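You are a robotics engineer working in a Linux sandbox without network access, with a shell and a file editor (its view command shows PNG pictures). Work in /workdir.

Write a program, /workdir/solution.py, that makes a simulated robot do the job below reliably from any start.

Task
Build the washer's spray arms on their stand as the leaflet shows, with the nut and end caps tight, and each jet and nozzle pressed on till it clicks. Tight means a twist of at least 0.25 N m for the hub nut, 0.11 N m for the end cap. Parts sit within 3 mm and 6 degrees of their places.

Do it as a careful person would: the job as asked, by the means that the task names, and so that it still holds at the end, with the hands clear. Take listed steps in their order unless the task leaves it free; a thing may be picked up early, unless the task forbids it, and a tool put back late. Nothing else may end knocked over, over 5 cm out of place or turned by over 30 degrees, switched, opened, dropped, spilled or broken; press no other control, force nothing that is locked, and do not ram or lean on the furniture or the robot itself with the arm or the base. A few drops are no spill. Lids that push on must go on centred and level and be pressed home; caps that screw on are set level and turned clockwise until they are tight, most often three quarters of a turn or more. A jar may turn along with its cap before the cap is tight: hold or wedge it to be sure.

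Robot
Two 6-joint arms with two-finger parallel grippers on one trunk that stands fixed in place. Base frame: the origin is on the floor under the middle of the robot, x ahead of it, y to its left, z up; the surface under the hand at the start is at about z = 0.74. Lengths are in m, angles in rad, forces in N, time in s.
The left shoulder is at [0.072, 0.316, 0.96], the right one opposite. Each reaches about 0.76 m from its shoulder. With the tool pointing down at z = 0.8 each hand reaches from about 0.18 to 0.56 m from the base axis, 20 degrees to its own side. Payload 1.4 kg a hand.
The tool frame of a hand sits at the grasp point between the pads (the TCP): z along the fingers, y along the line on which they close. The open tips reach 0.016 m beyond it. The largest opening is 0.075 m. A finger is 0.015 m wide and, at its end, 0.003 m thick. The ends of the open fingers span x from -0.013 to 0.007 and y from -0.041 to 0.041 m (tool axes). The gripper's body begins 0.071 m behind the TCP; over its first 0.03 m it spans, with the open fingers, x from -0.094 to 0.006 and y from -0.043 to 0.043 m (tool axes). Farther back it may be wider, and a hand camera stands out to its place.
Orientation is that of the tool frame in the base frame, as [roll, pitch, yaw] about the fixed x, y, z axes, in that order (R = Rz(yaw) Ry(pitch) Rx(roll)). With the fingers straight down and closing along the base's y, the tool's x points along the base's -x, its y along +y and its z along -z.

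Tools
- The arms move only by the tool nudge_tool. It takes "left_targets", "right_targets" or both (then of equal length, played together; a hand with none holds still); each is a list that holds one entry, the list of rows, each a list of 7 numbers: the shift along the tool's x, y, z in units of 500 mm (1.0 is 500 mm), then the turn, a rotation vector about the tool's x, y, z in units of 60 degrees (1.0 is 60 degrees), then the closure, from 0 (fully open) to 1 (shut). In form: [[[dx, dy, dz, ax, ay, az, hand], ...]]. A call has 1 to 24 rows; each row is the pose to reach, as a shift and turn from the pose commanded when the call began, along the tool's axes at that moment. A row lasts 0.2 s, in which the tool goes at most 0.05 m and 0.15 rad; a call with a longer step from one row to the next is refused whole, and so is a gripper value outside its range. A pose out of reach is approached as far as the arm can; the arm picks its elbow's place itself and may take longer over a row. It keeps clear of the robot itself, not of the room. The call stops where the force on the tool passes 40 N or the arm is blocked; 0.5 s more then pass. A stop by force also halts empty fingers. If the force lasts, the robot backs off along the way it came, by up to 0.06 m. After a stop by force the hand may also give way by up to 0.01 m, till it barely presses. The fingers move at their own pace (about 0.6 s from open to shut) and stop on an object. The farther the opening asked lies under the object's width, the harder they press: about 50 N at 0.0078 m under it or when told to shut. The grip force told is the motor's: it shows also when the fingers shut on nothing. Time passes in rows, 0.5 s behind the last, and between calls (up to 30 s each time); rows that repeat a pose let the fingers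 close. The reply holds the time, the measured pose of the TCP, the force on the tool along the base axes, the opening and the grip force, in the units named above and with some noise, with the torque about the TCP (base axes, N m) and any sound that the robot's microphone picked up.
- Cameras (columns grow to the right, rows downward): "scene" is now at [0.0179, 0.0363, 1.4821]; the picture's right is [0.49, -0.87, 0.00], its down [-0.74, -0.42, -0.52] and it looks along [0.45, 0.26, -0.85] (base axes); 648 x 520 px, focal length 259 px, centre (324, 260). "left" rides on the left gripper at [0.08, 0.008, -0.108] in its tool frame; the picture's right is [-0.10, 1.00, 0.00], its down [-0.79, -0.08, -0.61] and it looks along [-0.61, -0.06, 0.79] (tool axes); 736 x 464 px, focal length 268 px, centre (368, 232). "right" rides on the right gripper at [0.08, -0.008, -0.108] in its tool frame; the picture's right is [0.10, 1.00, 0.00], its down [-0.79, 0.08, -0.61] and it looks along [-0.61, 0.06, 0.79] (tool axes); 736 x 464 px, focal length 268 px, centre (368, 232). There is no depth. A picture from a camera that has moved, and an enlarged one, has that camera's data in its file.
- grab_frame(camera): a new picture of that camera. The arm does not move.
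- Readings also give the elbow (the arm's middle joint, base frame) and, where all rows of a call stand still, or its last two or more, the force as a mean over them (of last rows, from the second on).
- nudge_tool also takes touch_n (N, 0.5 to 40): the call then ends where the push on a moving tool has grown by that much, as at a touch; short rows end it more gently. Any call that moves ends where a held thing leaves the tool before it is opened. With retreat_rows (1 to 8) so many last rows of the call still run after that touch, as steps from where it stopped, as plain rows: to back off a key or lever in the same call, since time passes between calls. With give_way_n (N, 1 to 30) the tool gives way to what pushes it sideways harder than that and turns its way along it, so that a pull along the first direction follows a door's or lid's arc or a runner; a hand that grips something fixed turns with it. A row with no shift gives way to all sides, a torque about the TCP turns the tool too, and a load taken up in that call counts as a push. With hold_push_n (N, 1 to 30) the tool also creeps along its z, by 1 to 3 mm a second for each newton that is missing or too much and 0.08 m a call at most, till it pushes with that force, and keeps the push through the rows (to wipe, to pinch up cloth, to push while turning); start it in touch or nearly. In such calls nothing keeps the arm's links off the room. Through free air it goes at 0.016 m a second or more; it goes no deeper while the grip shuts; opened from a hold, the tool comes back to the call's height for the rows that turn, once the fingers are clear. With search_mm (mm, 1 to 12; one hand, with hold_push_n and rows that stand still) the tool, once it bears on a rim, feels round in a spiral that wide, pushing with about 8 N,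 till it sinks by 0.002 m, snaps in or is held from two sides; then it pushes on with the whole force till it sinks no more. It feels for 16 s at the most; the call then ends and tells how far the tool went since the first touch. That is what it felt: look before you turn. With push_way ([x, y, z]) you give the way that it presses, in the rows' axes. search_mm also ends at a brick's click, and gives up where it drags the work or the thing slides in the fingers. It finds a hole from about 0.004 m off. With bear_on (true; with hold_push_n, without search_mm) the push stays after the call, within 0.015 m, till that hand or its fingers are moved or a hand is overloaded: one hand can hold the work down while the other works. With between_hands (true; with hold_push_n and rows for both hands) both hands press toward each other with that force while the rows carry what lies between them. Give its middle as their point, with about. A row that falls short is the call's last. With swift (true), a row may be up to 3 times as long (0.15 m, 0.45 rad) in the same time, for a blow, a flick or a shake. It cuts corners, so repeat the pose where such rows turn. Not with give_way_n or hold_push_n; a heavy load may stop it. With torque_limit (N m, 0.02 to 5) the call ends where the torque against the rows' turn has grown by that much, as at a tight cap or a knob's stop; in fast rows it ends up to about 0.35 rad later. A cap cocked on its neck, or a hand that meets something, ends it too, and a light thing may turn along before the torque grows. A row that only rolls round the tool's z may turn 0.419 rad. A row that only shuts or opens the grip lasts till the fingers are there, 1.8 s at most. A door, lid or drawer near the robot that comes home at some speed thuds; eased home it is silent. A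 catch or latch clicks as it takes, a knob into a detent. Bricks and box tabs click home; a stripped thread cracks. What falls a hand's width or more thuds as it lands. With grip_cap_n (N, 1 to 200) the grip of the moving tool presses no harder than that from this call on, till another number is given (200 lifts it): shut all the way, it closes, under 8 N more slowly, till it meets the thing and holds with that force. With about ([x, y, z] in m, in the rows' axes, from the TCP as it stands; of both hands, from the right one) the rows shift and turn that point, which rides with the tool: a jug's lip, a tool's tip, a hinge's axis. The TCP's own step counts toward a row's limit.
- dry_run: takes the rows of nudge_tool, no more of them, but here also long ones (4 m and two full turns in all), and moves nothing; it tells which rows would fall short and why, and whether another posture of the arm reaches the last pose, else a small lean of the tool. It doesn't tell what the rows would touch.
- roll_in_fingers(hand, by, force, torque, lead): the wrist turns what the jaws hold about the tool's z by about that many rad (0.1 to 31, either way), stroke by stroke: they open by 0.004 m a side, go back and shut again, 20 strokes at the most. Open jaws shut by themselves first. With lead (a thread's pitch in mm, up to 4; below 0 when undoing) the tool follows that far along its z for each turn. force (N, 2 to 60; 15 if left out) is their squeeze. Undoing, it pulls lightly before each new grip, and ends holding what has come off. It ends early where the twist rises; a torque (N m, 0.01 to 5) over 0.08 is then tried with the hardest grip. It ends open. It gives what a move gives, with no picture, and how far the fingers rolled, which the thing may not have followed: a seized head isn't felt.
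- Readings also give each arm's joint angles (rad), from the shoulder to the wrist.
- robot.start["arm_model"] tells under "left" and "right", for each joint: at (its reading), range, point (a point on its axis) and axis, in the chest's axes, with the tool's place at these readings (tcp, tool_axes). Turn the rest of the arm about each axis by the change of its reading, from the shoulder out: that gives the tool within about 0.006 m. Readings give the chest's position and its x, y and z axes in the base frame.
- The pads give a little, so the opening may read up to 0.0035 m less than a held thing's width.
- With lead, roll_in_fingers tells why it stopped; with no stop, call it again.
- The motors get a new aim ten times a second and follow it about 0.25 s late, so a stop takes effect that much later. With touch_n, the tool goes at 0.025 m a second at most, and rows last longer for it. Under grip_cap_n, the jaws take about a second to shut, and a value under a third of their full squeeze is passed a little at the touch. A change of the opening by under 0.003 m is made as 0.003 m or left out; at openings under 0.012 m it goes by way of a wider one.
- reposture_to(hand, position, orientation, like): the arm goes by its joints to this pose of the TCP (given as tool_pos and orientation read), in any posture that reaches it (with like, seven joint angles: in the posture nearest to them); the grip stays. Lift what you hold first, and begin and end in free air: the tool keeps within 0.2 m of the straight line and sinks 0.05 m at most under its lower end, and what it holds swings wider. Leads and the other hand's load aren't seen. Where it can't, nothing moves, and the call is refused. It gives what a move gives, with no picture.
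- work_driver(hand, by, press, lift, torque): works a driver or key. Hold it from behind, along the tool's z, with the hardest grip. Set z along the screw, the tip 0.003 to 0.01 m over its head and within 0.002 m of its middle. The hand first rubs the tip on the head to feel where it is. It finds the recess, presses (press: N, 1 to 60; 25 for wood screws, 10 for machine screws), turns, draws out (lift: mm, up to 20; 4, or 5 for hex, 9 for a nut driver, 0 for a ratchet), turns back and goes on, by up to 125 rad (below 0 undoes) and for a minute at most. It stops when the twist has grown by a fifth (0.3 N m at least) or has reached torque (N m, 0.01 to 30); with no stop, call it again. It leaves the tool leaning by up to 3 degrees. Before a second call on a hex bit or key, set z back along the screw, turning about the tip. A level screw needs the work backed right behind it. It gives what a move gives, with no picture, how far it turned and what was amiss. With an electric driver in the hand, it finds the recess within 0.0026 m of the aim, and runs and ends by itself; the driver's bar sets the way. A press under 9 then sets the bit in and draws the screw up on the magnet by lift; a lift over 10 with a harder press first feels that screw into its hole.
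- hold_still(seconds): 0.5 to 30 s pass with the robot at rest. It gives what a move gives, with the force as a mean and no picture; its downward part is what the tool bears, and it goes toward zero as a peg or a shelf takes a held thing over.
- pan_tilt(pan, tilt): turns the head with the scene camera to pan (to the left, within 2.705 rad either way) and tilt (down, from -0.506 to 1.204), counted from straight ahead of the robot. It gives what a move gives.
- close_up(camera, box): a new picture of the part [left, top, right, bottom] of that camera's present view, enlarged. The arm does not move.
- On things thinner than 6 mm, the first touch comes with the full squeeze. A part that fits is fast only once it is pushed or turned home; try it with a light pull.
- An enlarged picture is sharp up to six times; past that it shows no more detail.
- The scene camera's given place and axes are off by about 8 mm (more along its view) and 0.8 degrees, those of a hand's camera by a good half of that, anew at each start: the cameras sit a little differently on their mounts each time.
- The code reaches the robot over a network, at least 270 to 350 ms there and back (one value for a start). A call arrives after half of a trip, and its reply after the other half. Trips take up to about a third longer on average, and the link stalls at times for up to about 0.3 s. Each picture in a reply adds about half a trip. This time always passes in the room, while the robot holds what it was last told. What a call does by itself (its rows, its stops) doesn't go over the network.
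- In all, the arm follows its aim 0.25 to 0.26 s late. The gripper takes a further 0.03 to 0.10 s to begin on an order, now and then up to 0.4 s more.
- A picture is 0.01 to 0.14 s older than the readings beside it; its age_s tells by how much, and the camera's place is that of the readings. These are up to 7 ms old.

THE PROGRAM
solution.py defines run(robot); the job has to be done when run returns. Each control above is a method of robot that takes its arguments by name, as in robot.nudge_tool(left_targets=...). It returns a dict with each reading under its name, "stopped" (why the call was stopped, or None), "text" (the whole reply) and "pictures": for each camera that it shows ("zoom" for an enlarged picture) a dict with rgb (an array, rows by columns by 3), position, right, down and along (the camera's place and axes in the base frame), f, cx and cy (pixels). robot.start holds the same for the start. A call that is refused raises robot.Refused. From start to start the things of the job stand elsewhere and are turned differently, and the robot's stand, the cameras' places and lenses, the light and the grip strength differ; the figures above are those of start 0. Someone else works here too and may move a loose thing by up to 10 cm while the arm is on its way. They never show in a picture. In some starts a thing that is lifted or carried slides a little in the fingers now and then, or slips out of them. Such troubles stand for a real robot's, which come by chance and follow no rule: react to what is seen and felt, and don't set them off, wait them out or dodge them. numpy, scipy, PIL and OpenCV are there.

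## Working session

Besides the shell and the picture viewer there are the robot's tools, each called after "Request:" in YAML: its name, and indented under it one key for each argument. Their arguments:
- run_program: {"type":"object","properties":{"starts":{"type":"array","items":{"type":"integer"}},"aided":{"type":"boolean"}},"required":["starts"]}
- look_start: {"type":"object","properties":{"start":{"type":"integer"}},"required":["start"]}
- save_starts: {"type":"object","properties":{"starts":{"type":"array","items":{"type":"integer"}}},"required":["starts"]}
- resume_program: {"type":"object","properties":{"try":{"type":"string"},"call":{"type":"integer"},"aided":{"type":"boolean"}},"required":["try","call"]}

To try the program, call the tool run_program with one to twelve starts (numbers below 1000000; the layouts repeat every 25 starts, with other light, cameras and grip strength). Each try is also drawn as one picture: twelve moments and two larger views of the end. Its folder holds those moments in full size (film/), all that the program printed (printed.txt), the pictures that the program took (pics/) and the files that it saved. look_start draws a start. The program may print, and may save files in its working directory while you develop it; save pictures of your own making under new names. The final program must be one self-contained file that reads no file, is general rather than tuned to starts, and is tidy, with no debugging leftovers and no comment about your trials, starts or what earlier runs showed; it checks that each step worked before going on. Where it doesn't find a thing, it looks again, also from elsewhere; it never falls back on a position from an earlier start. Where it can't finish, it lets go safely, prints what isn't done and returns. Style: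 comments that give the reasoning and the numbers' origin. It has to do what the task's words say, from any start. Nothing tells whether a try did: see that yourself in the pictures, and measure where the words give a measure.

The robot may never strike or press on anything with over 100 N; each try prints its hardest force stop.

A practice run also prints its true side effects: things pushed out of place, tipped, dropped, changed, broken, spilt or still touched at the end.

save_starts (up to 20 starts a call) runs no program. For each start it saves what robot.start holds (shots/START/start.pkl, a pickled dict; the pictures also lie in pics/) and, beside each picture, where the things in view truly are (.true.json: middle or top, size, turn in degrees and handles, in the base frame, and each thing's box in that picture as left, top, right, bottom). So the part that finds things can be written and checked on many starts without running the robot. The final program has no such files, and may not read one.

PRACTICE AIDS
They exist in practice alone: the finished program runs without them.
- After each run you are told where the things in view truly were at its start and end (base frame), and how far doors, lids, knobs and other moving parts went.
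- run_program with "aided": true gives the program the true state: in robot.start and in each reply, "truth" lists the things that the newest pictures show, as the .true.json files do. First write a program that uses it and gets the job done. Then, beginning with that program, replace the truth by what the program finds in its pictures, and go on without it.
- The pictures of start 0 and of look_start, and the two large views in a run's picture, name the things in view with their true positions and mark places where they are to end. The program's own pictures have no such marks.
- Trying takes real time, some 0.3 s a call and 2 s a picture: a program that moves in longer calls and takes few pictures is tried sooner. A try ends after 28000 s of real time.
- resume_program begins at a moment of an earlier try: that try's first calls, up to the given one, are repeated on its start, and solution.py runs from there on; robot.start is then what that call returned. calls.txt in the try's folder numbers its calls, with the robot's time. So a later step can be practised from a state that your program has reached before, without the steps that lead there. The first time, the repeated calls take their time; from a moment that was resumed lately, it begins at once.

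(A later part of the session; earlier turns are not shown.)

```bash
cd /workdir/src; cat d_arm.py
```

```text
from c_parts import *
# ---------------------------------------------------------------- the arms
# Link lengths and ranges are those of robot.start["arm_model"]. Angles are kept in one
# convention for both arms: yaw, shoulder, elbow, wrist pitch, wrist yaw, roll.

SIDES = {'left': 1, 'right': -1}
UPPER_ARM, FOREARM, KINK = 0.264, np.hypot(0.245, 0.06), np.arctan2(0.06, 0.245)
LOWEST = np.array([-2.583, -1.536, 0.035, -1.536, -1.536, -2.059])
HIGHEST = np.array([3.019, 2.059, 3.054, 1.536, 1.536, 2.059])


def shoulder(side):
    return np.array([0.06, 0.3 * side, 0.96])


def forward(side, q):
    """The tool's pose by the drawing, with a point on each joint's axis and these axes."""
    R, p, points, axes = np.eye(3), shoulder(side), [], []
    for link, axis, angle in (((0, 0, 0), 2, q[0]), ((0.02, 0, 0), 1, q[1]),
                              ((0, 0, UPPER_ARM), 1, q[2] - np.pi / 2), ((0.245, 0, 0.06), 1, q[3]),
                              ((0.074, 0, 0), 2, -q[4]), ((0, 0, 0), 0, q[5])):
        p = p + R @ link
        points.append(p)
        axes.append(R[:, axis])
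        R = R @ turn(axis, angle)
    axes[4] = -axes[4]
    return pose(R @ ry(np.pi / 2), p + R @ [0.1663, 0, -0.044]), np.array(points), np.array(axes)


def inverse(side, T):
    """Joint angles for a pose or a stack of poses; NaN where the arm is too short."""
    R = T[..., :3, :3]
    wrist = T[..., :3, 3] - 0.1663 * R[..., 2] - 0.044 * R[..., 0] - shoulder(side)
    yaw = heading_of(wrist)
    M = rz(-yaw) @ R @ ry(-np.pi / 2)
    swing, pitch = -np.arcsin(np.clip(M[..., 1, 0], -1, 1)), np.arctan2(-M[..., 2, 0], M[..., 0, 0])
    N = rz(swing) @ ry(-pitch) @ M
    r, z = norm(wrist[..., :2]) - 0.02 - 0.074 * np.cos(pitch), wrist[..., 2] + 0.074 * np.sin(pitch)
    cos = (r * r + z * z - UPPER_ARM ** 2 - FOREARM ** 2) / (2 * UPPER_ARM * FOREARM)
    bend = np.where(np.abs(cos) <= 1, np.arccos(np.clip(cos, -1, 1)), np.nan)
    lean = np.arctan2(r, z) - np.arctan2(FOREARM * np.sin(bend), UPPER_ARM + FOREARM * np.cos(bend))
    return np.stack([yaw, lean, bend + KINK, pitch - lean - bend - KINK + np.pi / 2, swing,
                     np.arctan2(N[..., 2, 1], N[..., 1, 1])], -1)


def leeway(side, q):
    """The angle left to the nearest stop. An elbow that is nearly straight has little reach left
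    for its angle, so there 40 mm of reach count as 1 rad."""
    u = q * [-side, 1, 1, 1, 1, 1]
    left = np.minimum(np.minimum(u - LOWEST, HIGHEST - u).min(-1), 1.6 * (q[..., 2] - KINK) ** 2)
    return np.nan_to_num(left, nan=-1.)


def jacobian(side, q, point):
    _, points, axes = forward(side, q)
    return np.vstack([np.cross(axes, point - points).T, axes.T])


def weight_torques(side, q):
    """Rough torques of the links' own weight; the joints sag and rub in proportion."""
    T, P, axes = forward(side, q)
    torque = np.zeros(6)
    for middle, kg, n in (((P[1] + P[2]) / 2, 1.5, 2), ((P[2] + P[3]) / 2, 1., 3), (P[4], 0.6, 4),
                          (apply(T, [-0.04, 0, -0.1]), 0.8, 6)):
        torque[:n] += np.sum(axes[:n] * np.cross(middle - P[:n], -9.81 * kg * UP), 1)
    return torque


def swing(start, end, bulge, count):
    """Angles evenly from start to end; half way, the arm is stretched out by the angle `bulge`."""
    return np.linspace(start, end, count) + np.outer(np.sin(np.linspace(0, np.pi, count)), [0, bulge, -bulge, 0, 0, 0])


def pointing(heading, tilt=0.):
    """The tool's axes with the fingers `tilt` out from straight down toward `heading`.
    They close across the heading, and the camera is on the side they come from."""
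    return rz(heading) @ ry(-np.asarray(tilt)) @ np.diag([-1., 1, -1])


# A finger from its tip to its root: z, its span in x, its thickness (mm, tool axes).
FINGER = ((16, -7, 7, 3), (-20, -40, 7.5, 9), (-62, -100, 8, 22))
TIP = np.array([0, 0, 0.016])
OPEN = 0.075


def finger_shapes(width, margin=1.5):
    return [Solid(np.array([[x, side * (width / MM / 2 + y), z + margin] for z, back, front, thick in FINGER
                            for x in (back - margin, front + margin) for y in (-margin / 3, thick + margin)]) * MM)
            for side in (1, -1)]


class Arm:
    """One arm. `q` holds the motors' readings, `T` the tool's true pose as calibrated."""

    # What parts the readings from the truth, and the spread expected of each: joint offsets,
    # the camera's mount, the arm's place in the head camera's world, sag per N m, and backlash.
    OFFSET, MOUNT, BASE, SAG, BACKLASH = (slice(6 * i, 6 * i + 6) for i in range(5))
    SPREAD = np.r_[.03, .012, .012, [.045] * 3, .005, .004, .006, [.006] * 3, [.01] * 3, .008, .008, .014,
                   1e-5, .0006, .0006, [.004] * 3, [.001] * 6]
    USUAL = np.r_[np.zeros(18), np.array([0, .04, .02, .2, .15, 0, .12, .04, .04, .06, .16, .09]) * DEG]
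    MOST_MADE_UP = 0.15     # rad; see `believe`
    # A moving joint trails its command by about this much, because of its friction, and
    # comes to rest at random within about SCATTER of that.
    TRAIL = np.array([.45, .7, 1.05, 1.35, .95, .7]) * DEG
    TRAIL_PER_NM = np.array([0, .09, 0, 0, 0, 0]) * DEG
    STIFFNESS = np.array([80, 80, 80, 20, 10, 10])      # N m a rad, from force and lag under load
    SCATTER = np.array([.12, .35, .3, .4, .2, .2]) * DEG

    def __init__(self, robot, hand):
        self.robot, self.hand, self.side = robot, hand, SIDES[hand]
        self.believe(self.USUAL)
        self.friction = np.array([[1, 1.12, 1.15, 1, 1, 1], [1, 0.87, 0.82, 1, 1, 1]])     # backward, forward
        self.q, self.play = inverse(self.side, self.reading(robot.start)), np.zeros(6)
        self.mount = inv(self.reading(robot.start)) @ camera_pose(robot.start['pictures'][hand])
        self.whole = robot.start['pictures'][hand]
        self.closure, self.held, self.parked, self.other, self.clicks = 0., None, False, None, 0
        self.twisted, self.stops = False, []        # whether the last stop came from a torque limit; poses of other stops
        self.take(robot.start)
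        self.restate()

    def reading(self, reply):
        R = Rotation.from_euler('xyz', reply[self.hand + '_orientation']).as_matrix()
        return pose(R, reply[self.hand + '_tool_pos'])

    def note_pose(self, T):
        q = inverse(self.side, T)
        if not np.isnan(q).any():
            # Each gear lies on the side of its backlash that it was last driven to.
            self.q, self.play = q, np.clip(self.play + (q - self.q) / (0.15 * DEG), -1, 1)

    def take(self, reply):
        self.reply, self.width = reply, reply[self.hand + '_grip_width']
        self.clicks += 'snap' in reply['text'] or 'click' in reply['text']
        self.note_pose(self.reading(reply))
        return reply

    def call(self, name, **arguments):
        return self.take(getattr(self.robot, name)(**arguments))

    # -- readings and truth

    def believe(self, errors):
        """Takes these errors as the arm's. The hand cameras show that the tip's error is taken out
        again by one rigid motion, which suits the space before the shoulder. The joints make that
        motion up, but by a limited angle, so it fades where the elbow is nearly straight."""
        self.errors, centre = errors, pose(p=shoulder(self.side))
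        self.base = moved(centre, errors[self.BASE]) @ inv(centre)
        self.made_up = np.eye(4)
        postures = [np.array([yaw, lean, bend, np.pi - lean - bend, 0, 0])
                    for yaw in (-0.4, 0.4) for lean, bend in ((0.3, 2.), (0.3, 1.55), (0.85, 1.3))]
        read, true = (np.array([forward(self.side, q + k * self.twist(q, 0))[0][:3, 3] for q in postures]) for k in (0, 1))
        R = Rotation.align_vectors(read - read.mean(0), true - true.mean(0))[0].as_matrix()
        self.made_up = pose(R, read.mean(0) - R @ true.mean(0))

    def limited(self, change):
        return change / np.maximum(1, np.abs(change).max(-1, keepdims=True) / self.MOST_MADE_UP)

    def twist(self, q, play):
        """How far the joints truly are from these readings."""
        e, T = self.errors, forward(self.side, q)[0]
        J = jacobian(self.side, q, T[:3, 3])
        change = J.T @ np.linalg.solve(J @ J.T + 1e-4 * np.eye(6), diff(self.made_up @ T, T))
        return e[self.OFFSET] + e[self.SAG] * weight_torques(self.side, q) - e[self.BACKLASH] * play + self.limited(change)

    @property
    def lens(self):
        return moved(self.mount, self.errors[self.MOUNT])

    def true_pose(self, q, play):
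        return self.base @ forward(self.side, q + self.twist(q, play))[0]

    @property
    def T(self):
        return self.true_pose(self.q, self.play)

    def levers(self, point):
        """The Jacobian at a point that is given in the tool's axes."""
        q = self.q + self.twist(self.q, self.play)
        return jacobian(self.side, q, apply(forward(self.side, q)[0], point))

    def roughly(self, T):
        """Motor angles for a stack of true poses, leaving out sag and backlash."""
        true, plain = (inverse(self.side, inv(B) @ T) for B in (self.base, self.base @ self.made_up))
        change = np.where(np.isnan(plain[..., 2:3]), [0, -0.5, 1, -0.5, 0, 0], true - plain)
        return true - self.limited(change) - self.errors[self.OFFSET]

    def angles(self, T):
        true, q = inverse(self.side, inv(self.base) @ T), self.roughly(T)
        if leeway(self.side, q) < 0.02:
            raise Trouble('out of reach')
        for _ in range(4):
            q = true - self.twist(q, np.clip(self.play + (q - self.q) / (0.3 * DEG), -1, 1))
        return q

    # -- moving

    def restate(self, q=None):
        """Rows count from the last command, which no reply tells; this sets it anew."""
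        self.aim = self.q if q is None else q
        self.command = forward(self.side, self.aim)[0]
        self.call('reposture_to', hand=self.hand, position=self.command[:3, 3].tolist(),
                  orientation=Rotation.from_matrix(self.command[:3, :3]).as_euler('xyz').tolist(),
                  like=list(self.reply[self.hand + '_joint angles']))

    def relax(self):
        """Takes back a command that lies beyond what the hand touches."""
        here = forward(self.side, self.q)[0]
        self.rows(steps(self.command, here, 0.015, 0.1) + [here])

    def rows(self, poses, **options):
        """Plays commanded poses. Gives whether they all ran."""
        for i in range(0, len(poses), 24):
            offsets = [diff(inv(self.command) @ P, np.eye(4)) for P in poses[i:i + 24]]
            table = [[*(d[:3] / 0.5).tolist(), *(d[3:] / (60 * DEG)).tolist(), self.closure] for d in offsets]
            reply = self.call('nudge_tool', **{self.hand + '_targets': [table]}, **options)
            self.command = poses[i:i + 24][-1]
            self.aim = inverse(self.side, self.command)
            if reply['stopped'] or 'out of reach' in reply['text']:
                self.twisted = 'torque' in (reply['stopped'] or '')
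                self.stops += [] if self.twisted else [self.T]
                self.restate()
                return False
        return True

    def trail(self, q, way):
        friction = np.where(way > 0, self.friction[1], self.friction[0])
        return friction * (self.TRAIL + self.TRAIL_PER_NM * np.abs(weight_torques(self.side, q)))

    def droop(self, q):
        """How much the joints give under the held part's weight."""
        if self.held is None or not self.held.kind.kg:
            return 0
        return jacobian(self.side, q, forward(self.side, q)[0][:3, 3])[2] * 9.81 * self.held.kind.kg / self.STIFFNESS

    def follow(self, path, rest=2, **stop):
        """Leads the motors through these angles. Each command runs ahead of a moving joint by
        as much as friction holds it back; on a short way, by as much as it does already. A joint
        that is to stand still is slackened, or it would slip while the others move."""
        start, lag = self.q, self.aim - self.q - self.droop(self.q)
        lead = np.clip(lag, -0.35 * self.trail(start, -1), 0.35 * self.trail(start, 1))
        at, reversed_at, poses = start, start, [self.command]
        for q in path:
            moves, way = np.abs(q - at) > 0.12 * DEG, np.sign(q - at)
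            trail = self.trail(q, way)
            taut = (np.abs(q - start) < 3.5 * DEG) & (way * lag > 0.7 * trail)
            reversed_at = np.where(moves & (way * lead < 0), at, reversed_at)
            lead, at = np.where(moves, np.where(taut, lag, way * trail), lead), np.where(moves, q, at)
            aim = at + lead + self.droop(q)
            aim[2] = max(aim[2], KINK + 2 * DEG)
            poses += steps(poses[-1], forward(self.side, aim)[0], 0.049, 0.147)
        if not self.rows(poses[1:] + poses[-1:] * rest, **stop):
            if stop and self.twisted:
                return False
            raise Trouble('the %s arm was stopped on its way' % self.hand)
        TRAILS.append((self.side, start, at, lead, self.q, len(poses), path[-3:], self.held and self.held.kind.name))  #DBG
        # Friction differs from arm to arm; each long move tells a little more of it.
        felt = np.clip(np.sign(lead) * (at + lead - self.q) / self.trail(at, lead), 0.5, 1.5)
        self.friction *= np.where((np.abs(at - reversed_at) > 3 * DEG) & [lead < 0, lead > 0], felt, 1) ** 0.08
        return True

    def strain(self, goal):
        """A short move under load: the command stays as far ahead as the load has made it."""
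        command = forward(self.side, self.angles(goal) + self.aim - self.q)[0]
        if not self.rows(steps(self.command, command, 0.012, 0.06) + [command]):
            raise Trouble('the %s arm was stopped under its load' % self.hand)

    def sweep(self, start, end, bulge):
        """The angles of `swing`, as far apart as one row can go."""
        for n in itertools.count(2):
            path = swing(start, end, bulge, n)
            P = np.array([forward(self.side, q)[0] for q in path])
            E = inv(P[:-1]) @ P[1:]
            if norm(E[:, :3, 3]).max() < 0.046 and norm(rotvec(E[:, :3, :3])).max() < 0.138:
                return list(path[1:])

    def line(self, *goals, step=0.015, rest=2):
        """Straight from pose to pose."""
        poses = [self.T]
        for goal in goals:
            poses += steps(poses[-1], goal, step, 5 * step)
        self.follow([self.angles(P) for P in poses[1:]], rest)

    def dip(self, goal, point, tries=2):
        """Takes a point of the tool to its height in `goal` by the shoulder alone: however that
        joint sticks and slips, the point keeps to one arc. Gives how much too high it ends."""
        for again in range(tries):
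            high = (apply(self.T, point) - apply(goal, point))[2]
            if (high if again else abs(high)) < 1.2 * MM:
                break
            change = np.eye(6)[1] * high / -self.levers(point)[2, 1]
            self.follow(self.q + change * np.linspace(0, 1, 2 + int(abs(high) / 0.003))[1:, None])
            say('      dip', round(high / MM, 1), '->', mmdeg(apply(self.T, point) - apply(goal, point)), self.reply[self.hand + '_force'])  #DBG
        return (apply(self.T, point) - apply(goal, point))[2]

    def settle(self, goal, point, within, free_spin=False, tries=4):
        """Brings a point of the tool on to the arc along which `dip` takes it to its place in
        `goal`. A joint that starts to move jumps and stops a little at random, so only the
        fewest and finest that will do are used. A lean of 1 degree counts like 0.35 mm; a round
        part may spin almost freely."""
        weight = np.r_[1, 1, 0, np.array([0.35, 0.35, 0.15 if free_spin else 0.6]) * MM / DEG]
        for left in range(tries, -1, -1):
            T, J = self.T, self.levers(point)
            along_arc = weight[:, None] * (np.eye(6) - np.outer(J[:, 1] / J[2, 1], np.eye(6)[2]))
            miss = along_arc @ np.r_[apply(goal, point) - apply(T, point), diff(goal, T)[3:] * (1, 1, not free_spin)]
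            J, best, change = along_arc @ J, 0.8 * norm(miss) ** 2, None
            for used in map(np.array, itertools.product((False, True), repeat=6)):
                if used.any() and not used[1]:
                    d = np.zeros(6)
                    d[used] = np.linalg.lstsq(J[:, used], miss, rcond=0.01)[0]
                    d = np.sign(d) * np.maximum(np.abs(d), 1.1 * self.SCATTER)
                    cost = norm(J @ d - miss) ** 2 + np.sum((J * (self.SCATTER + 0.05 * np.abs(d)))[:, used] ** 2)
                    if cost < best:
                        best, change = cost, d
            if norm(miss) < within or change is None or not left:
                say('      settled', mmdeg(miss / np.where(weight, weight, 1)), 'high', mmdeg(apply(T, point) - apply(goal, point))[2])  #DBG
                return
            slack = self.errors[self.BACKLASH] * (np.sign(change) - self.play) * (change != 0)
            self.follow([self.q + change + slack])
            say('      settle', mmdeg(miss / np.where(weight, weight, 1)), (change / DEG).round(2))  #DBG

    def poise(self, goal, point, within, free_spin=False, least=0.001):
        """Settles at least so high over the goal, and near enough to dip."""
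        high = lambda: (apply(self.T, point) - apply(goal, point))[2]
        for _ in range(2):
            if not least + 0.001 < high() < 0.012:
                self.dip(shift(goal, 0.006 * UP), point, 1)
            self.settle(goal, point, within, free_spin)
            if least < high() < 0.016:
                break

    def bear(self, newtons, point):
        """Presses straight down at this point. The joints are springs, so each is commanded ahead
        by its share of the force's torque, and by its friction."""
        torque = -newtons * self.levers(point)[2]
        ahead = torque / self.STIFFNESS
        rub = np.sign(ahead) * np.minimum(2 * np.abs(ahead), self.trail(self.q, ahead))
        command = forward(self.side, self.q + ahead + rub)[0]
        return self.rows(steps(self.command, command, 0.008, 0.05) + [command] * 2)

    def jaws(self, width, **options):
        self.closure = float(np.clip(1 - width / OPEN, 0, 1))
        self.rows([self.command], **options)

    # -- seeing

    def look(self, X=None, span=None, hiders=()):
        """A picture, enlarged so that it is `span` high at the point X."""
        box = None
        if X is not None:
            c = apply(inv(self.T @ self.lens), X)
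            f, centre = self.whole['f'], (self.whole['cx'], self.whole['cy'])
            box = zoom_box(self.whole, c[:2] / c[2] * f + centre, span / c[2] * f)
        picture = snapshot(self.robot, self.hand, box)
        self.note_pose(camera_pose(picture) @ inv(self.mount))
        return View.of(picture, self.T @ self.lens, [(finger_shapes(self.width), self.T), *hiders])


def zoom_box(whole, middle, height):
    """A box of the whole picture's proportions; enlarging past six times brings nothing."""
    size = np.array(np.shape(whole['rgb'])[1::-1])
    half = size / 2 * np.clip(height / size[1], 1 / 5.8, 1)
    middle = np.clip(middle, half, size - half)
    return [int(round(b)) for b in (*(middle - half), *(middle + half))]


def snapshot(robot, camera, box=None):
    if box is None:
        return robot.grab_frame(camera=camera)['pictures'][camera]
    return robot.close_up(camera=camera, box=box)['pictures']['zoom']
```

```bash
cd /workdir/src; cat e_plan.py f_cal.py g_find.py
```

```text
from d_arm import *
# ---------------------------------------------------------------- room for the hand

CELL, CORNER, CELLS = 0.002, np.array([-0.3, -1.0]), (700, 1100)
FRONT, FLANK = 0.165, 0.47      # of the robot's own body, which overhangs the table up to z = 0.885
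TRUNK = ([block(-35, 0, 200, 470, 145)], pose(p=TABLE * UP))
# The robot keeps 8 mm off it by its own readings, which may be another 10 mm out.
NEAR_TRUNK = ([block(-35, 0, 218, 485, 160)], TRUNK[1])


def cells(X):
    return (np.asarray(X)[..., :2] - CORNER) / CELL


class Relief:
    """The height of everything on the table, as a map. All of it stands on the table, so a
    hand that is clear somewhere can also get there from straight above."""

    MARGINS = (0.002, 0.006, 0.012, 0.024)

    def __init__(self, fixed, things):
        self.heights = fixed.copy()
        for shape, T in things:
            for piece in shape:
                if isinstance(piece, Solid):
                    X = apply(T, piece.points)
                    corners = cv2.convexHull(np.rint(cells(X)[:, ::-1]).astype(np.int32))
                    u, v, w, h = cv2.boundingRect(corners)
                    window = self.heights[max(v, 0):v + h, max(u, 0):u + w]
                    layer = cv2.fillConvexPoly(np.zeros_like(window), corners - [max(u, 0), max(v, 0)],
                                               float(X[:, 2].max())) if window.size else 0
                    np.maximum(window, layer, out=window)
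        self.widened = {None: self.heights}

    def height(self, X, margin=None):
        """The highest thing within MARGINS[margin] of each point."""
        if margin not in self.widened:
            size = 2 * round(self.MARGINS[margin] / CELL) + 1
            self.widened[margin] = cv2.dilate(self.heights, cv2.getStructuringElement(cv2.MORPH_ELLIPSE, (size, size)))
        i, j = np.moveaxis(np.clip(np.rint(cells(X)).astype(int), 0, np.array(CELLS) - 1), -1, 0)
        return self.widened[margin][i, j]

    def gap(self, X, margin):
        """The least height of each row of points over it."""
        return (X[..., 2] - self.height(X, margin)).min(-1)


def finger_points(shut, wide):
    """Points on the fingers' edges while they go from wide to shut: near the tips, and above."""
    points = []
    for z in (16, 11, 5, -2, -10, -20, -31, -42, -52, -62):
        back, front, thick = (np.interp(-z, [-f[0] for f in FINGER], [f[k] for f in FINGER]) for k in (1, 2, 3))
        points += [(x, side * y, z) for x in (back, front) + ((0,) if z == 16 else ()) for side in (1, -1)
                   for y in (shut / MM / 2 + 2, wide / MM / 2 + thick)]
    points = np.array(points) * MM
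    return points[points[:, 2] > 0], points[points[:, 2] < 0]


# The palm, the camera on its bar, and the wrist motors, in the tool's axes.
BODY = np.array([(x, y, -68) for x in (-95, -70, -45, -22, 0) for y in (-42, -21, 0, 21, 42)]
                + [(x, y, z) for x, z in ((101, -127), (83, -107), (73, -125)) for y in (-22, 0, 22)]
                + [(x, 0, -120) for x in (15, 35, 55)]
                + [(-44 + 62 * np.cos(a), 62 * np.sin(a), z) for z in (-160, -200)
                   for a in np.arange(12) * np.pi / 6]) * MM


def forearm_points(side, q):
    """Points along the underside of the arm, from the elbow to the wrist."""
    lean, slope = q[..., 1, None], (q[..., 1] + q[..., 2] - KINK)[..., None]
    along = np.linspace(0, FOREARM, 8)
    r = 0.02 + UPPER_ARM * np.sin(lean) + along * np.sin(slope)
    z = UPPER_ARM * np.cos(lean) + along * np.cos(slope) - 0.06
    return np.stack([r * np.cos(q[..., :1]), r * np.sin(q[..., :1]), z], -1) + shoulder(side)


def cramped(side, q, hand, strictness=1.):
    """Whether points of the hand come within 0.085 m of the axis of the arm's own pedestal or upper
    arm (the robot refuses from about 0.065 m on), or hand or forearm near the other arm or the neck."""
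    X = (hand - shoulder(side)) @ rz(q[..., 0])
    pedestal = norm(X[..., :2]) ** 2 + np.maximum(X[..., 2], 0) ** 2
    X = (X - [0.02, 0, 0]) @ ry(q[..., 1])
    upper_arm = norm(X[..., :2]) ** 2 + (X[..., 2] - np.clip(X[..., 2], 0, UPPER_ARM)) ** 2
    X = np.concatenate([hand, forearm_points(side, q)], -2)[..., :2]
    others = np.minimum(norm(X - shoulder(-side)[:2]) / 0.16, norm(X) / 0.13)
    return np.minimum(np.sqrt(np.minimum(pedestal, upper_arm)).min(-1) / 0.085, others.min(-1)) < strictness


def effort(arm, T, relief, shut, wide, upright=True):
    """How awkward each of these poses is for the arm: infinite if out of reach or blocked,
    else growing as the joints near their ends, the hand nears something, or it was stopped there before."""
    q = arm.roughly(T)
    room = leeway(arm.side, q)
    cost = np.full(len(T), np.inf)
    k = room > 0.1
    T, q, room = T[k], q[k], room[k]
    tips, fingers = (apply(T, points) for points in finger_points(shut, wide))
    body = np.concatenate([apply(T, BODY), forearm_points(arm.side, q)], 1)
    # The tips may brush what the part stands on; the rest has to stay above everything.
    blocked = (relief.gap(tips, 0) < -2.2 * MM) | (relief.gap(fingers, 0) < 2 * MM) | (relief.gap(body, 2) < 2 * MM)
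    blocked |= cramped(arm.side, q, body[:, :len(BODY)])
    near = (1.0 * (relief.gap(tips, 1) < -2.2 * MM) + 1.0 * (relief.gap(fingers, 1) < 4 * MM)
            + 0.3 * (relief.gap(fingers, 2) < 4 * MM) + 0.7 * (relief.gap(body, 3) < 10 * MM))
    for P in arm.stops:
        near += 3 * ((norm((T - P)[:, :2, 3]) < 0.06) & (angle_between(T[:, :3, 0], P[:3, 0]) < 0.5))
    cost[k] = np.where(blocked, np.inf, 0.2 / room + near + 3 * upright * T[:, 2, 1] ** 2)
    return cost


def in_sight(relief, eyes, X):
    """Whether nothing stands between each eye and the point X, or between the eye and each point."""
    rays = unit(eyes - X)[:, None] * np.arange(0.03, 0.17, 0.004)[:, None]
    return relief.gap(X[..., None, :] + rays, 1) > 0


def raised(arm, T, by, way=UP):
    """The pose that much higher, drawn in toward the shoulder as far as the reach demands."""
    inward = unit((shoulder(arm.side) - T[:3, 3]) * [1, 1, 0])
    options = shift(T, by * (way + np.linspace(0, 1, 11)[:, None] * inward))
    room = leeway(arm.side, arm.roughly(options))
    enough = room >= min(0.15, leeway(arm.side, arm.roughly(T)), room.max()) - 1e-9
    return options[np.argmax(enough)]


def backed(arm, T, by):
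    """As `raised`, but in the plane between the fingers, so that a rolled hand passes the part."""
    return raised(arm, T, by, unit(UP - T[2, 1] * T[:3, 1]))


def within_reach(arm, T, give):
    """A pose at the very end of the reach, drawn in by at most `give` if it is beyond."""
    options = shift(T, np.arange(0, give, MM)[:, None] * unit((shoulder(arm.side) - T[:3, 3]) * [1, 1, 0]))
    inside = leeway(arm.side, arm.roughly(options)) > 0.06
    if not inside.any():
        raise NoWay('the place is beyond the reach of the %s arm' % arm.hand)
    return options[np.argmax(inside)]


def travel(arm, goal, relief, rest=2):
    """Up, across by the joints, and down; as low as is safe, so that a part that slips out
    does not fall far. Close to the shoulder, the hand may have to swing wide."""
    hand = np.vstack(finger_points(arm.width, arm.width) + (BODY,))
    load = np.zeros((0, 3)) if arm.held is None else apply(arm.held.grip, arm.held.kind.skin)
    start, lifts, ways = arm.T, (0, 0.02, 0.04, 0.07, 0.1, 0.14, 0.19), []
    for bulge, (up, down) in itertools.product((0, 0.3, 0.6), sorted(itertools.product(lifts, lifts), key=sum)):
        a, b = raised(arm, start, up), raised(arm, goal, down)
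        ends = arm.roughly(np.array([a, b]))
        if leeway(arm.side, ends).min() < 0.02 or ways and bulge > ways[0][-1]:
            continue
        way = swing(*ends, bulge, 6 + int(np.abs(ends[1] - ends[0]).max() / 0.03))
        T = np.array([arm.true_pose(q, 0) for q in way])
        X = np.concatenate([apply(T, np.vstack([hand, load])), forearm_points(arm.side, way)], 1)
        free = leeway(arm.side, way).min() >= 0.02 and not cramped(arm.side, way, apply(T, BODY), 0.95)[2:-2].any()
        if free and relief.gap(X[2:-2], 0).min() > 0.004:
            # The full margin cannot be had where the way begins or ends beside something tall.
            close = sum(np.sum(X[..., 2] - relief.height(X, margin) < 0.012) * weight for margin, weight in ((3, 1), (2, 5)))
            ways.append((close, up, down, a, b, bulge))
            if not close:
                break
    if not ways:
        raise NoWay('no free way for the %s arm' % arm.hand)
    close, up, down, a, b, bulge = min(ways, key=first)
    if close or bulge: say('   narrow way', close, up, down, bulge)  #DBG
    rise = [arm.angles(P) for P in steps(start, a, 0.03, 0.1)] if up else [arm.q]
    sink = [arm.angles(P) for P in [b] + (steps(b, goal, 0.025, 0.1) if down else [])]
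    # The arm runs a quarter second late, so it waits a row at each corner.
    corner = lambda q, lift: [q] * (2 if lift else 1)
    arm.follow(rise + corner(rise[-1], up) + arm.sweep(rise[-1], sink[0], bulge) + corner(sink[0], down) + sink[1:], rest)


# ---------------------------------------------------------------- grips

TILTS = np.arange(-180, 180, 5) * DEG


def grip_pose(kind, tilt):
    """The tool in the part's frame, `tilt` off its axis. The pads are to cover as much of that
    axis as they can while the corners of the tips, 7 mm to each side, keep off whatever the
    part may stand or lie on."""
    sin, cos = np.sin(tilt), np.cos(tilt)
    height = kind.bite + 7 * MM * abs(sin)
    height = kind.height / 2 if abs(cos) < 0.2 else height if cos > 0 else kind.height - height
    deep = np.sign(sin) * min(6.5 * MM * abs(sin) ** 1.5, kind.radius - 1.5 * MM - 7 * MM * abs(cos))
    R = pointing(0, tilt)
    return pose(R, [deep, 0, height] - R @ TIP)


def opening(kind, roomy):
    return min(kind.width + (0.018 if roomy else 0.009), OPEN)


def spin_level(T):
    """A round part turned about its axis so that its y is level."""
    z = T[:3, 2]
    y = unit(np.cross(UP, z)) if norm(z[:2]) > 1e-3 else np.array([0., 1, 0])
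    return pose(np.c_[np.cross(y, z), y, z], T[:3, 3])


def stances(arm, kind, T, relief, extra=None):
    """For each tilt of the grip: the least effort of holding the part where it is at T, the
    tool's pose for it, and whether the fingers may open wide there."""
    turns = np.arange(0, 360, 15) * DEG if kind.round else np.array([0, np.pi])
    grips = np.array([grip_pose(kind, tilt) for tilt in TILTS])
    P = (spin_level(T) if kind.round else T) @ pose(rz(turns))[None] @ grips[:, None]
    cost = np.full((2,) + P.shape[:2], np.inf)
    k = (P[..., 2, 2] < -np.cos(66 * DEG)) & (np.abs(P[..., 2, 1]) < (0.5 if kind.round else 0.8))
    k &= (np.abs(TILTS) <= kind.most_tilt + 1e-6)[:, None]
    if k.any():
        more = 0 if extra is None else extra(arm, P[k])
        for roomy in (0, 1):
            cost[roomy][k] = effort(arm, P[k], relief, kind.width, opening(kind, roomy)) + more + 0.6 * (1 - roomy)
    spin, rows = cost.min(0).argmin(1), np.arange(len(TILTS))
    return cost.min(0)[rows, spin], P[rows, spin], cost[:, rows, spin].argmin(0)


def viewpoints(arm, X, relief, distance=0.2):
    """Poses from which the hand's camera sees X past the fingertips, the best first."""
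    toward = heading_of(X - shoulder(arm.side))
    heading, tilt, far = (a.ravel() for a in np.meshgrid(np.arange(-90, 91, 15) * DEG, np.arange(-15, 50, 10) * DEG,
                                                         distance * np.array([1, 1.2, 1.5, 2])))
    R = pointing(toward + heading, tilt)
    sight = R @ arm.lens[:3, :3] @ unit(np.array([0, -0.36, 1]))
    T = pose(R, X - sight * far[:, None] - R @ arm.lens[:3, 3])
    cost = effort(arm, T, relief, OPEN, OPEN) + 3 * far / distance + 3 * sight[:, 2] + 0.2 * np.abs(heading)
    cost += 3 * np.maximum(0, 0.35 - angle_between(sight, -UP))      # a slant shows which end is up
    low = relief.gap(apply(T, np.vstack(finger_points(OPEN, OPEN) + (BODY,))), 3) < 0.025
    cost[low | ~in_sight(relief, apply(T, [arm.lens[:3, 3]])[:, 0], X)] = np.inf
    return [T[i] for i in np.argsort(cost) if np.isfinite(cost[i])]

from e_plan import *
# ---------------------------------------------------------------- calibration

def sight_stand(view, T, reach, swing):
    """The stand's pose in this view, if it is within `reach` and the angle `swing` of T, and the
    weight matrix of that pose; None if it is not seen well."""
    plate, grain = STAND.shape[:1], 2 * MM if reach > 0.02 else MM
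    search = Search(view.patch(T[:3, 3], 0.14 + reach, grain), BLUE)
    turns = np.arange(-(swing // (3 * DEG)), swing / (3 * DEG)) * 3 * DEG
    starts = [max((search.best(plate, moved(T, np.r_[view.T[:3, 2] * d * max(reach, 0.04), UP * a]), reach) for a in turns), key=first)
              for d in (0, -0.15, 0.15, -0.35, 0.35)]
    prior, fits = stiffness(np.eye(3), 0.02, 0.06), []
    # The plate's upper edge, its lower edge and its shadow are easily mixed up; the post tells which fit is right.
    for (_, start), shape in itertools.product(sorted(starts, key=first, reverse=True), (plate, STAND.shape)):
        rough = refine([view], shape, start, start, prior, grain * np.array([6, 4, 2.5, 1.5]), BLUE if shape is plate else None)[0]
        fits.append(refine([view], STAND.shape, rough, start, prior, [0.003, 0.002, 0.0015], count=400))
        if fits[-1][1] > 0.85:
            break
    T0 = T  #DBG
    T, share, H = max(fits, key=lambda fit: fit[1])
    say('   stand', mmdeg(diff(T, T0)), round(share, 2), len(fits))  #DBG
    return (T, H) if share > 0.78 else None


def fit_errors(arm, sightings):
    """Finds the arm's errors under which all its sightings of the stand agree (Gauss-Newton, with
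    outliers weighed down)."""
    def misses(errors):
        arm.believe(errors)
        return np.array([W @ diff(stand, arm.true_pose(q, play) @ arm.lens @ seen) for q, play, stand, seen, W in sightings])

    x = (arm.errors - arm.USUAL) / arm.SPREAD
    for tolerance in (1e4, 100, 30, 30):
        miss, *nudged = (misses(arm.USUAL + (x + dx) * arm.SPREAD) for dx in np.vstack([0 * x, 0.01 * np.eye(len(x))]))
        weight = np.repeat(1 / (1 + norm(miss) ** 2 / tolerance), 6)
        J = (nudged - miss).reshape(len(x), -1) / 0.01
        x -= np.linalg.solve(J * weight @ J.T + np.eye(len(x)), J * weight @ miss.ravel() + x)
    say('   misses', norm(misses(arm.USUAL + x * arm.SPREAD)).round(1))  #DBG
    arm.believe(arm.USUAL + x * arm.SPREAD)


def postures_in_view(arm, X, relief, dice, stretched):
    """Postures from which the camera has X clear of the fingers, with the elbow well bent or
    else nearly straight."""
    n, draw = 60000, dice.uniform
    toward = heading_of(X - shoulder(arm.side)) + draw(-1, 1, n)
    reach, tilt = (draw(0.45, 0.72, n), draw(-15, 55, n)) if stretched else (draw(0.2, 0.62, n), draw(-20, 50, n))
    place = shoulder(arm.side) + np.c_[reach * np.cos(toward), reach * np.sin(toward), draw(-0.04, 0.04, n)]
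    T = pose(pointing(toward + draw(-0.5, 0.5, n), tilt * DEG) @ rz(draw(-110, 110, n) * DEG), place)
    c = (inv(T @ arm.lens) @ np.r_[X, 1])[:, :3]
    near, aside = max(0.42, norm(X - shoulder(arm.side)) - 0.2), 0.9 if stretched else 0.7
    T = T[(c[:, 2] > 0.15) & (norm(c) < near) & (np.abs(c[:, 0] / c[:, 2]) < aside) & (np.abs(c[:, 1] / c[:, 2] + 0.42) < 0.16)]
    q = np.nan_to_num(arm.roughly(T))
    high = relief.gap(apply(T, np.vstack(finger_points(OPEN, OPEN) + (BODY,))), 3) > 0.04
    elbow = (q[:, 2] < 38 * DEG) & (leeway(arm.side, q) > 0.08) if stretched else (q[:, 2] > 50 * DEG) & (leeway(arm.side, q) > 0.25)
    return q[high & elbow & ~cramped(arm.side, q, apply(T, BODY), 1.15)]


def unlike(postures, count):
    """A few of these postures that are as unlike each other as can be, in the order of a short tour."""
    if len(postures) <= count:
        return postures
    chosen = [postures[norm(postures - postures.mean(0)).argmin()]]
    while len(chosen) < count:
        chosen.append(postures[norm(postures[:, None] - chosen).min(1).argmax()])
    tour = [chosen.pop(0)]
    while chosen:
        tour.append(chosen.pop(int(norm(np.array(chosen) - tour[-1]).argmin())))
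    return tour


def calibrate(arm, stand, relief, dice):
    """The readings are some degrees off. Pictures of the stand from unlike postures tell how."""
    sightings = []
    arm.believe(arm.USUAL)
    arm.sightings = sightings  #DBG
    for stretched, count in ((False, 9), (True, 3)):
        for q in unlike(postures_in_view(arm, stand[:3, 3], relief, dice, stretched), count):
            try:
                travel(arm, arm.true_pose(q, 0), relief, rest=3)
            except NoWay:
                say('   skipped', (q / DEG).round())  #DBG
                continue
            say('   posture', (q / DEG).round())  #DBG
            # The stand is sought the nearer to where it should appear, the more is known.
            reach, swing = (0.07, 10) if len(sightings) < 5 else (0.035, 4) if stretched else (0.02, 1)
            view = arm.look(stand[:3, 3] + 0.03 * UP, 0.45 if len(sightings) < 3 else 0.3 if stretched else 0.26)
            seen = sight_stand(view, stand, reach, swing * DEG)
            if seen:
                # Beyond the picture's own error, a posture repeats to about 0.4 mm and 0.1 degrees.
                spread = np.linalg.inv(seen[1]) + np.diag([0.4 * MM] * 3 + [0.1 * DEG] * 3) ** 2
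                sightings.append((arm.q, arm.play, stand, inv(view.T) @ seen[0], np.linalg.inv(np.linalg.cholesky(spread))))
                fit_errors(arm, sightings)
        if len(sightings) < 5:
            raise Trouble('the %s hand did not find the stand' % arm.hand)
    say('calibrated', arm.hand, (arm.errors[:6] / DEG).round(1), mmdeg(arm.errors[6:12]), mmdeg(arm.errors[12:18]), (arm.errors[18:] / DEG).round(2))  #DBG
from f_cal import *
# ---------------------------------------------------------------- parts seen from close by

class Part:
    """A part at the pose T; `grip` is its pose in the tool while held, `seat` where it was mounted.
    It is `perched` if it stays on top of its seat and has to be taken off again."""

    def __init__(self, kind, T):
        self.kind, self.T, self.grip, self.seat, self.perched = kind, T, None, None, False

    @property
    def middle(self):
        return middle(self.kind, self.T)


def middle(kind, T):
    return apply(T, [0, 0, kind.height / 2])


def flat(z):
    """A level ground. Grounds are functions that give the height under each point."""
    return lambda X: z


def resting(kind, R, X, ground):
    """The pose with the axes R that has its middle over X and lies on the ground. The ground is
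    taken a little inside the part's rim, lest a wall beside it count."""
    T = pose(R, X - R[:, 2] * kind.height / 2)
    P = apply(T, kind.feet)
    return shift(T, (ground(X + (0.7 if kind.round else 1) * (P - X)) - P[:, 2]).max() * UP)


def attitudes(kind, R):
    """The ways that a part may have come to rest: on an end, on its side, on its chamfer, or leaning on an edge."""
    if not kind.round:
        leans = [(0, roll) for roll in np.arange(-90, 91, 22.5)] + [(pitch, 0) for pitch in (-6, -3, 3, 6)]
        return [rz(heading_of(R[:, 0]) + yaw * DEG) @ ry(pitch * DEG) @ rx(roll * DEG)
                for yaw in (-4, -2, 0, 2, 4) for pitch, roll in leans]
    leans = ((0, 1), (22, 8), (65, 8), (90, 24), (120, 16), (158, 8), (180, 1))
    leans = leans[:2 if kind.height < 0.01 else 4] if kind.reversible else leans
    return [rz(2 * np.pi * k / n) @ ry(lean * DEG) for lean, n in leans for k in range(n)]


def leaning(T):
    """How far a part is from lying square on an end or on its side."""
    return abs((angle_between(T[:3, 2], UP) + np.pi / 4) % (np.pi / 2) - np.pi / 4)


def lowest(kind, T):
    return apply(T, kind.points)[:, 2].min()


def squared(kind, T, ground):
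    """Takes the picture's error out of the pose of a part that lies square."""
    if leaning(T) > (6 if kind.round else 2) * DEG:
        return shift(T, max(0, TABLE - lowest(kind, T)) * UP)
    lean = angle_between(T[:3, 2], UP)
    back = rotm(unit(np.cross(UP, T[:3, 2])) * (np.round(lean / (np.pi / 2)) * np.pi / 2 - lean))
    square = resting(kind, back @ T[:3, :3], middle(kind, T), ground)
    return square if abs(square[2, 3] - T[2, 3]) < 0.007 else T


def locate(view, kind, X, ground, reach, turns):
    """The rating and the pose of a part that rests within `reach` of X, turned in one of these ways."""
    grain = max(np.clip(kind.radius / 28, 0.35 * MM, MM), 0.6 * (X - view.eye) @ view.T[:3, 2] / view.f)
    patch = view.patch(X, kind.radius + kind.height / 2 + reach, grain)
    search = Search(patch, kind.tint, least=0.5 if kind.round else 0.25, slender=not kind.round)
    view = view.behind(patch.hiders)

    def grounded(T):
        for _ in range(2):
            centre = middle(kind, T)
            height = middle(kind, resting(kind, T[:3, :3], centre, ground))[2]
            T = shift(T, view.on_level(view.project(centre), height) - centre)
        return T

    def polished(T):
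        # The readings leave the height of the ground uncertain by 3 mm.
        prior = stiffness(np.eye(3), [0.02, 0.02, 0.003], 0.15 if len(turns) > 1 else 0.03)
        T = refine([view], kind.shape, T, T, prior, grain * np.array([5, 3, 2, 1.2]), kind.tint, kind.edge_count)[0]
        return search.map(kind.shape, T, 0, kind.edge_count)[0, 0], T

    # Most parts lie square, so a leaning pose has to fit a little better to be believed.
    worth = lambda fit: fit[0] - 0.05 * (kind.round and leaning(fit[1]) > 8 * DEG)
    tries = sorted((search.best(kind.shape, resting(kind, R, X, ground), reach) for R in turns), key=worth)
    found = [polished(grounded(T)) for _, T in tries[-5:]]
    T = max(found, key=worth)[1]
    if len(turns) > 1:
        # The ways tried lie far apart, so the best one is varied once more.
        nudges = [rotm(9 * DEG * T[:3, :3] @ rz(a)[0]) for a in np.arange(6) * np.pi / 3] if kind.round else [
            rotm(sign * DEG * axis) for sign in (-1, 1) for axis in (10 * T[:3, 0], 2 * np.cross(UP, T[:3, 0]))]
        found += [polished(pose(R, middle(kind, T)) @ shift(T, -middle(kind, T))) for R in nudges]
    say('      locate', kind.name, [(round(float(f[0]), 2), round(angle_between(f[1][:3, 2], UP) / DEG)) for f in found])  #DBG
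    return max(found, key=worth)
```

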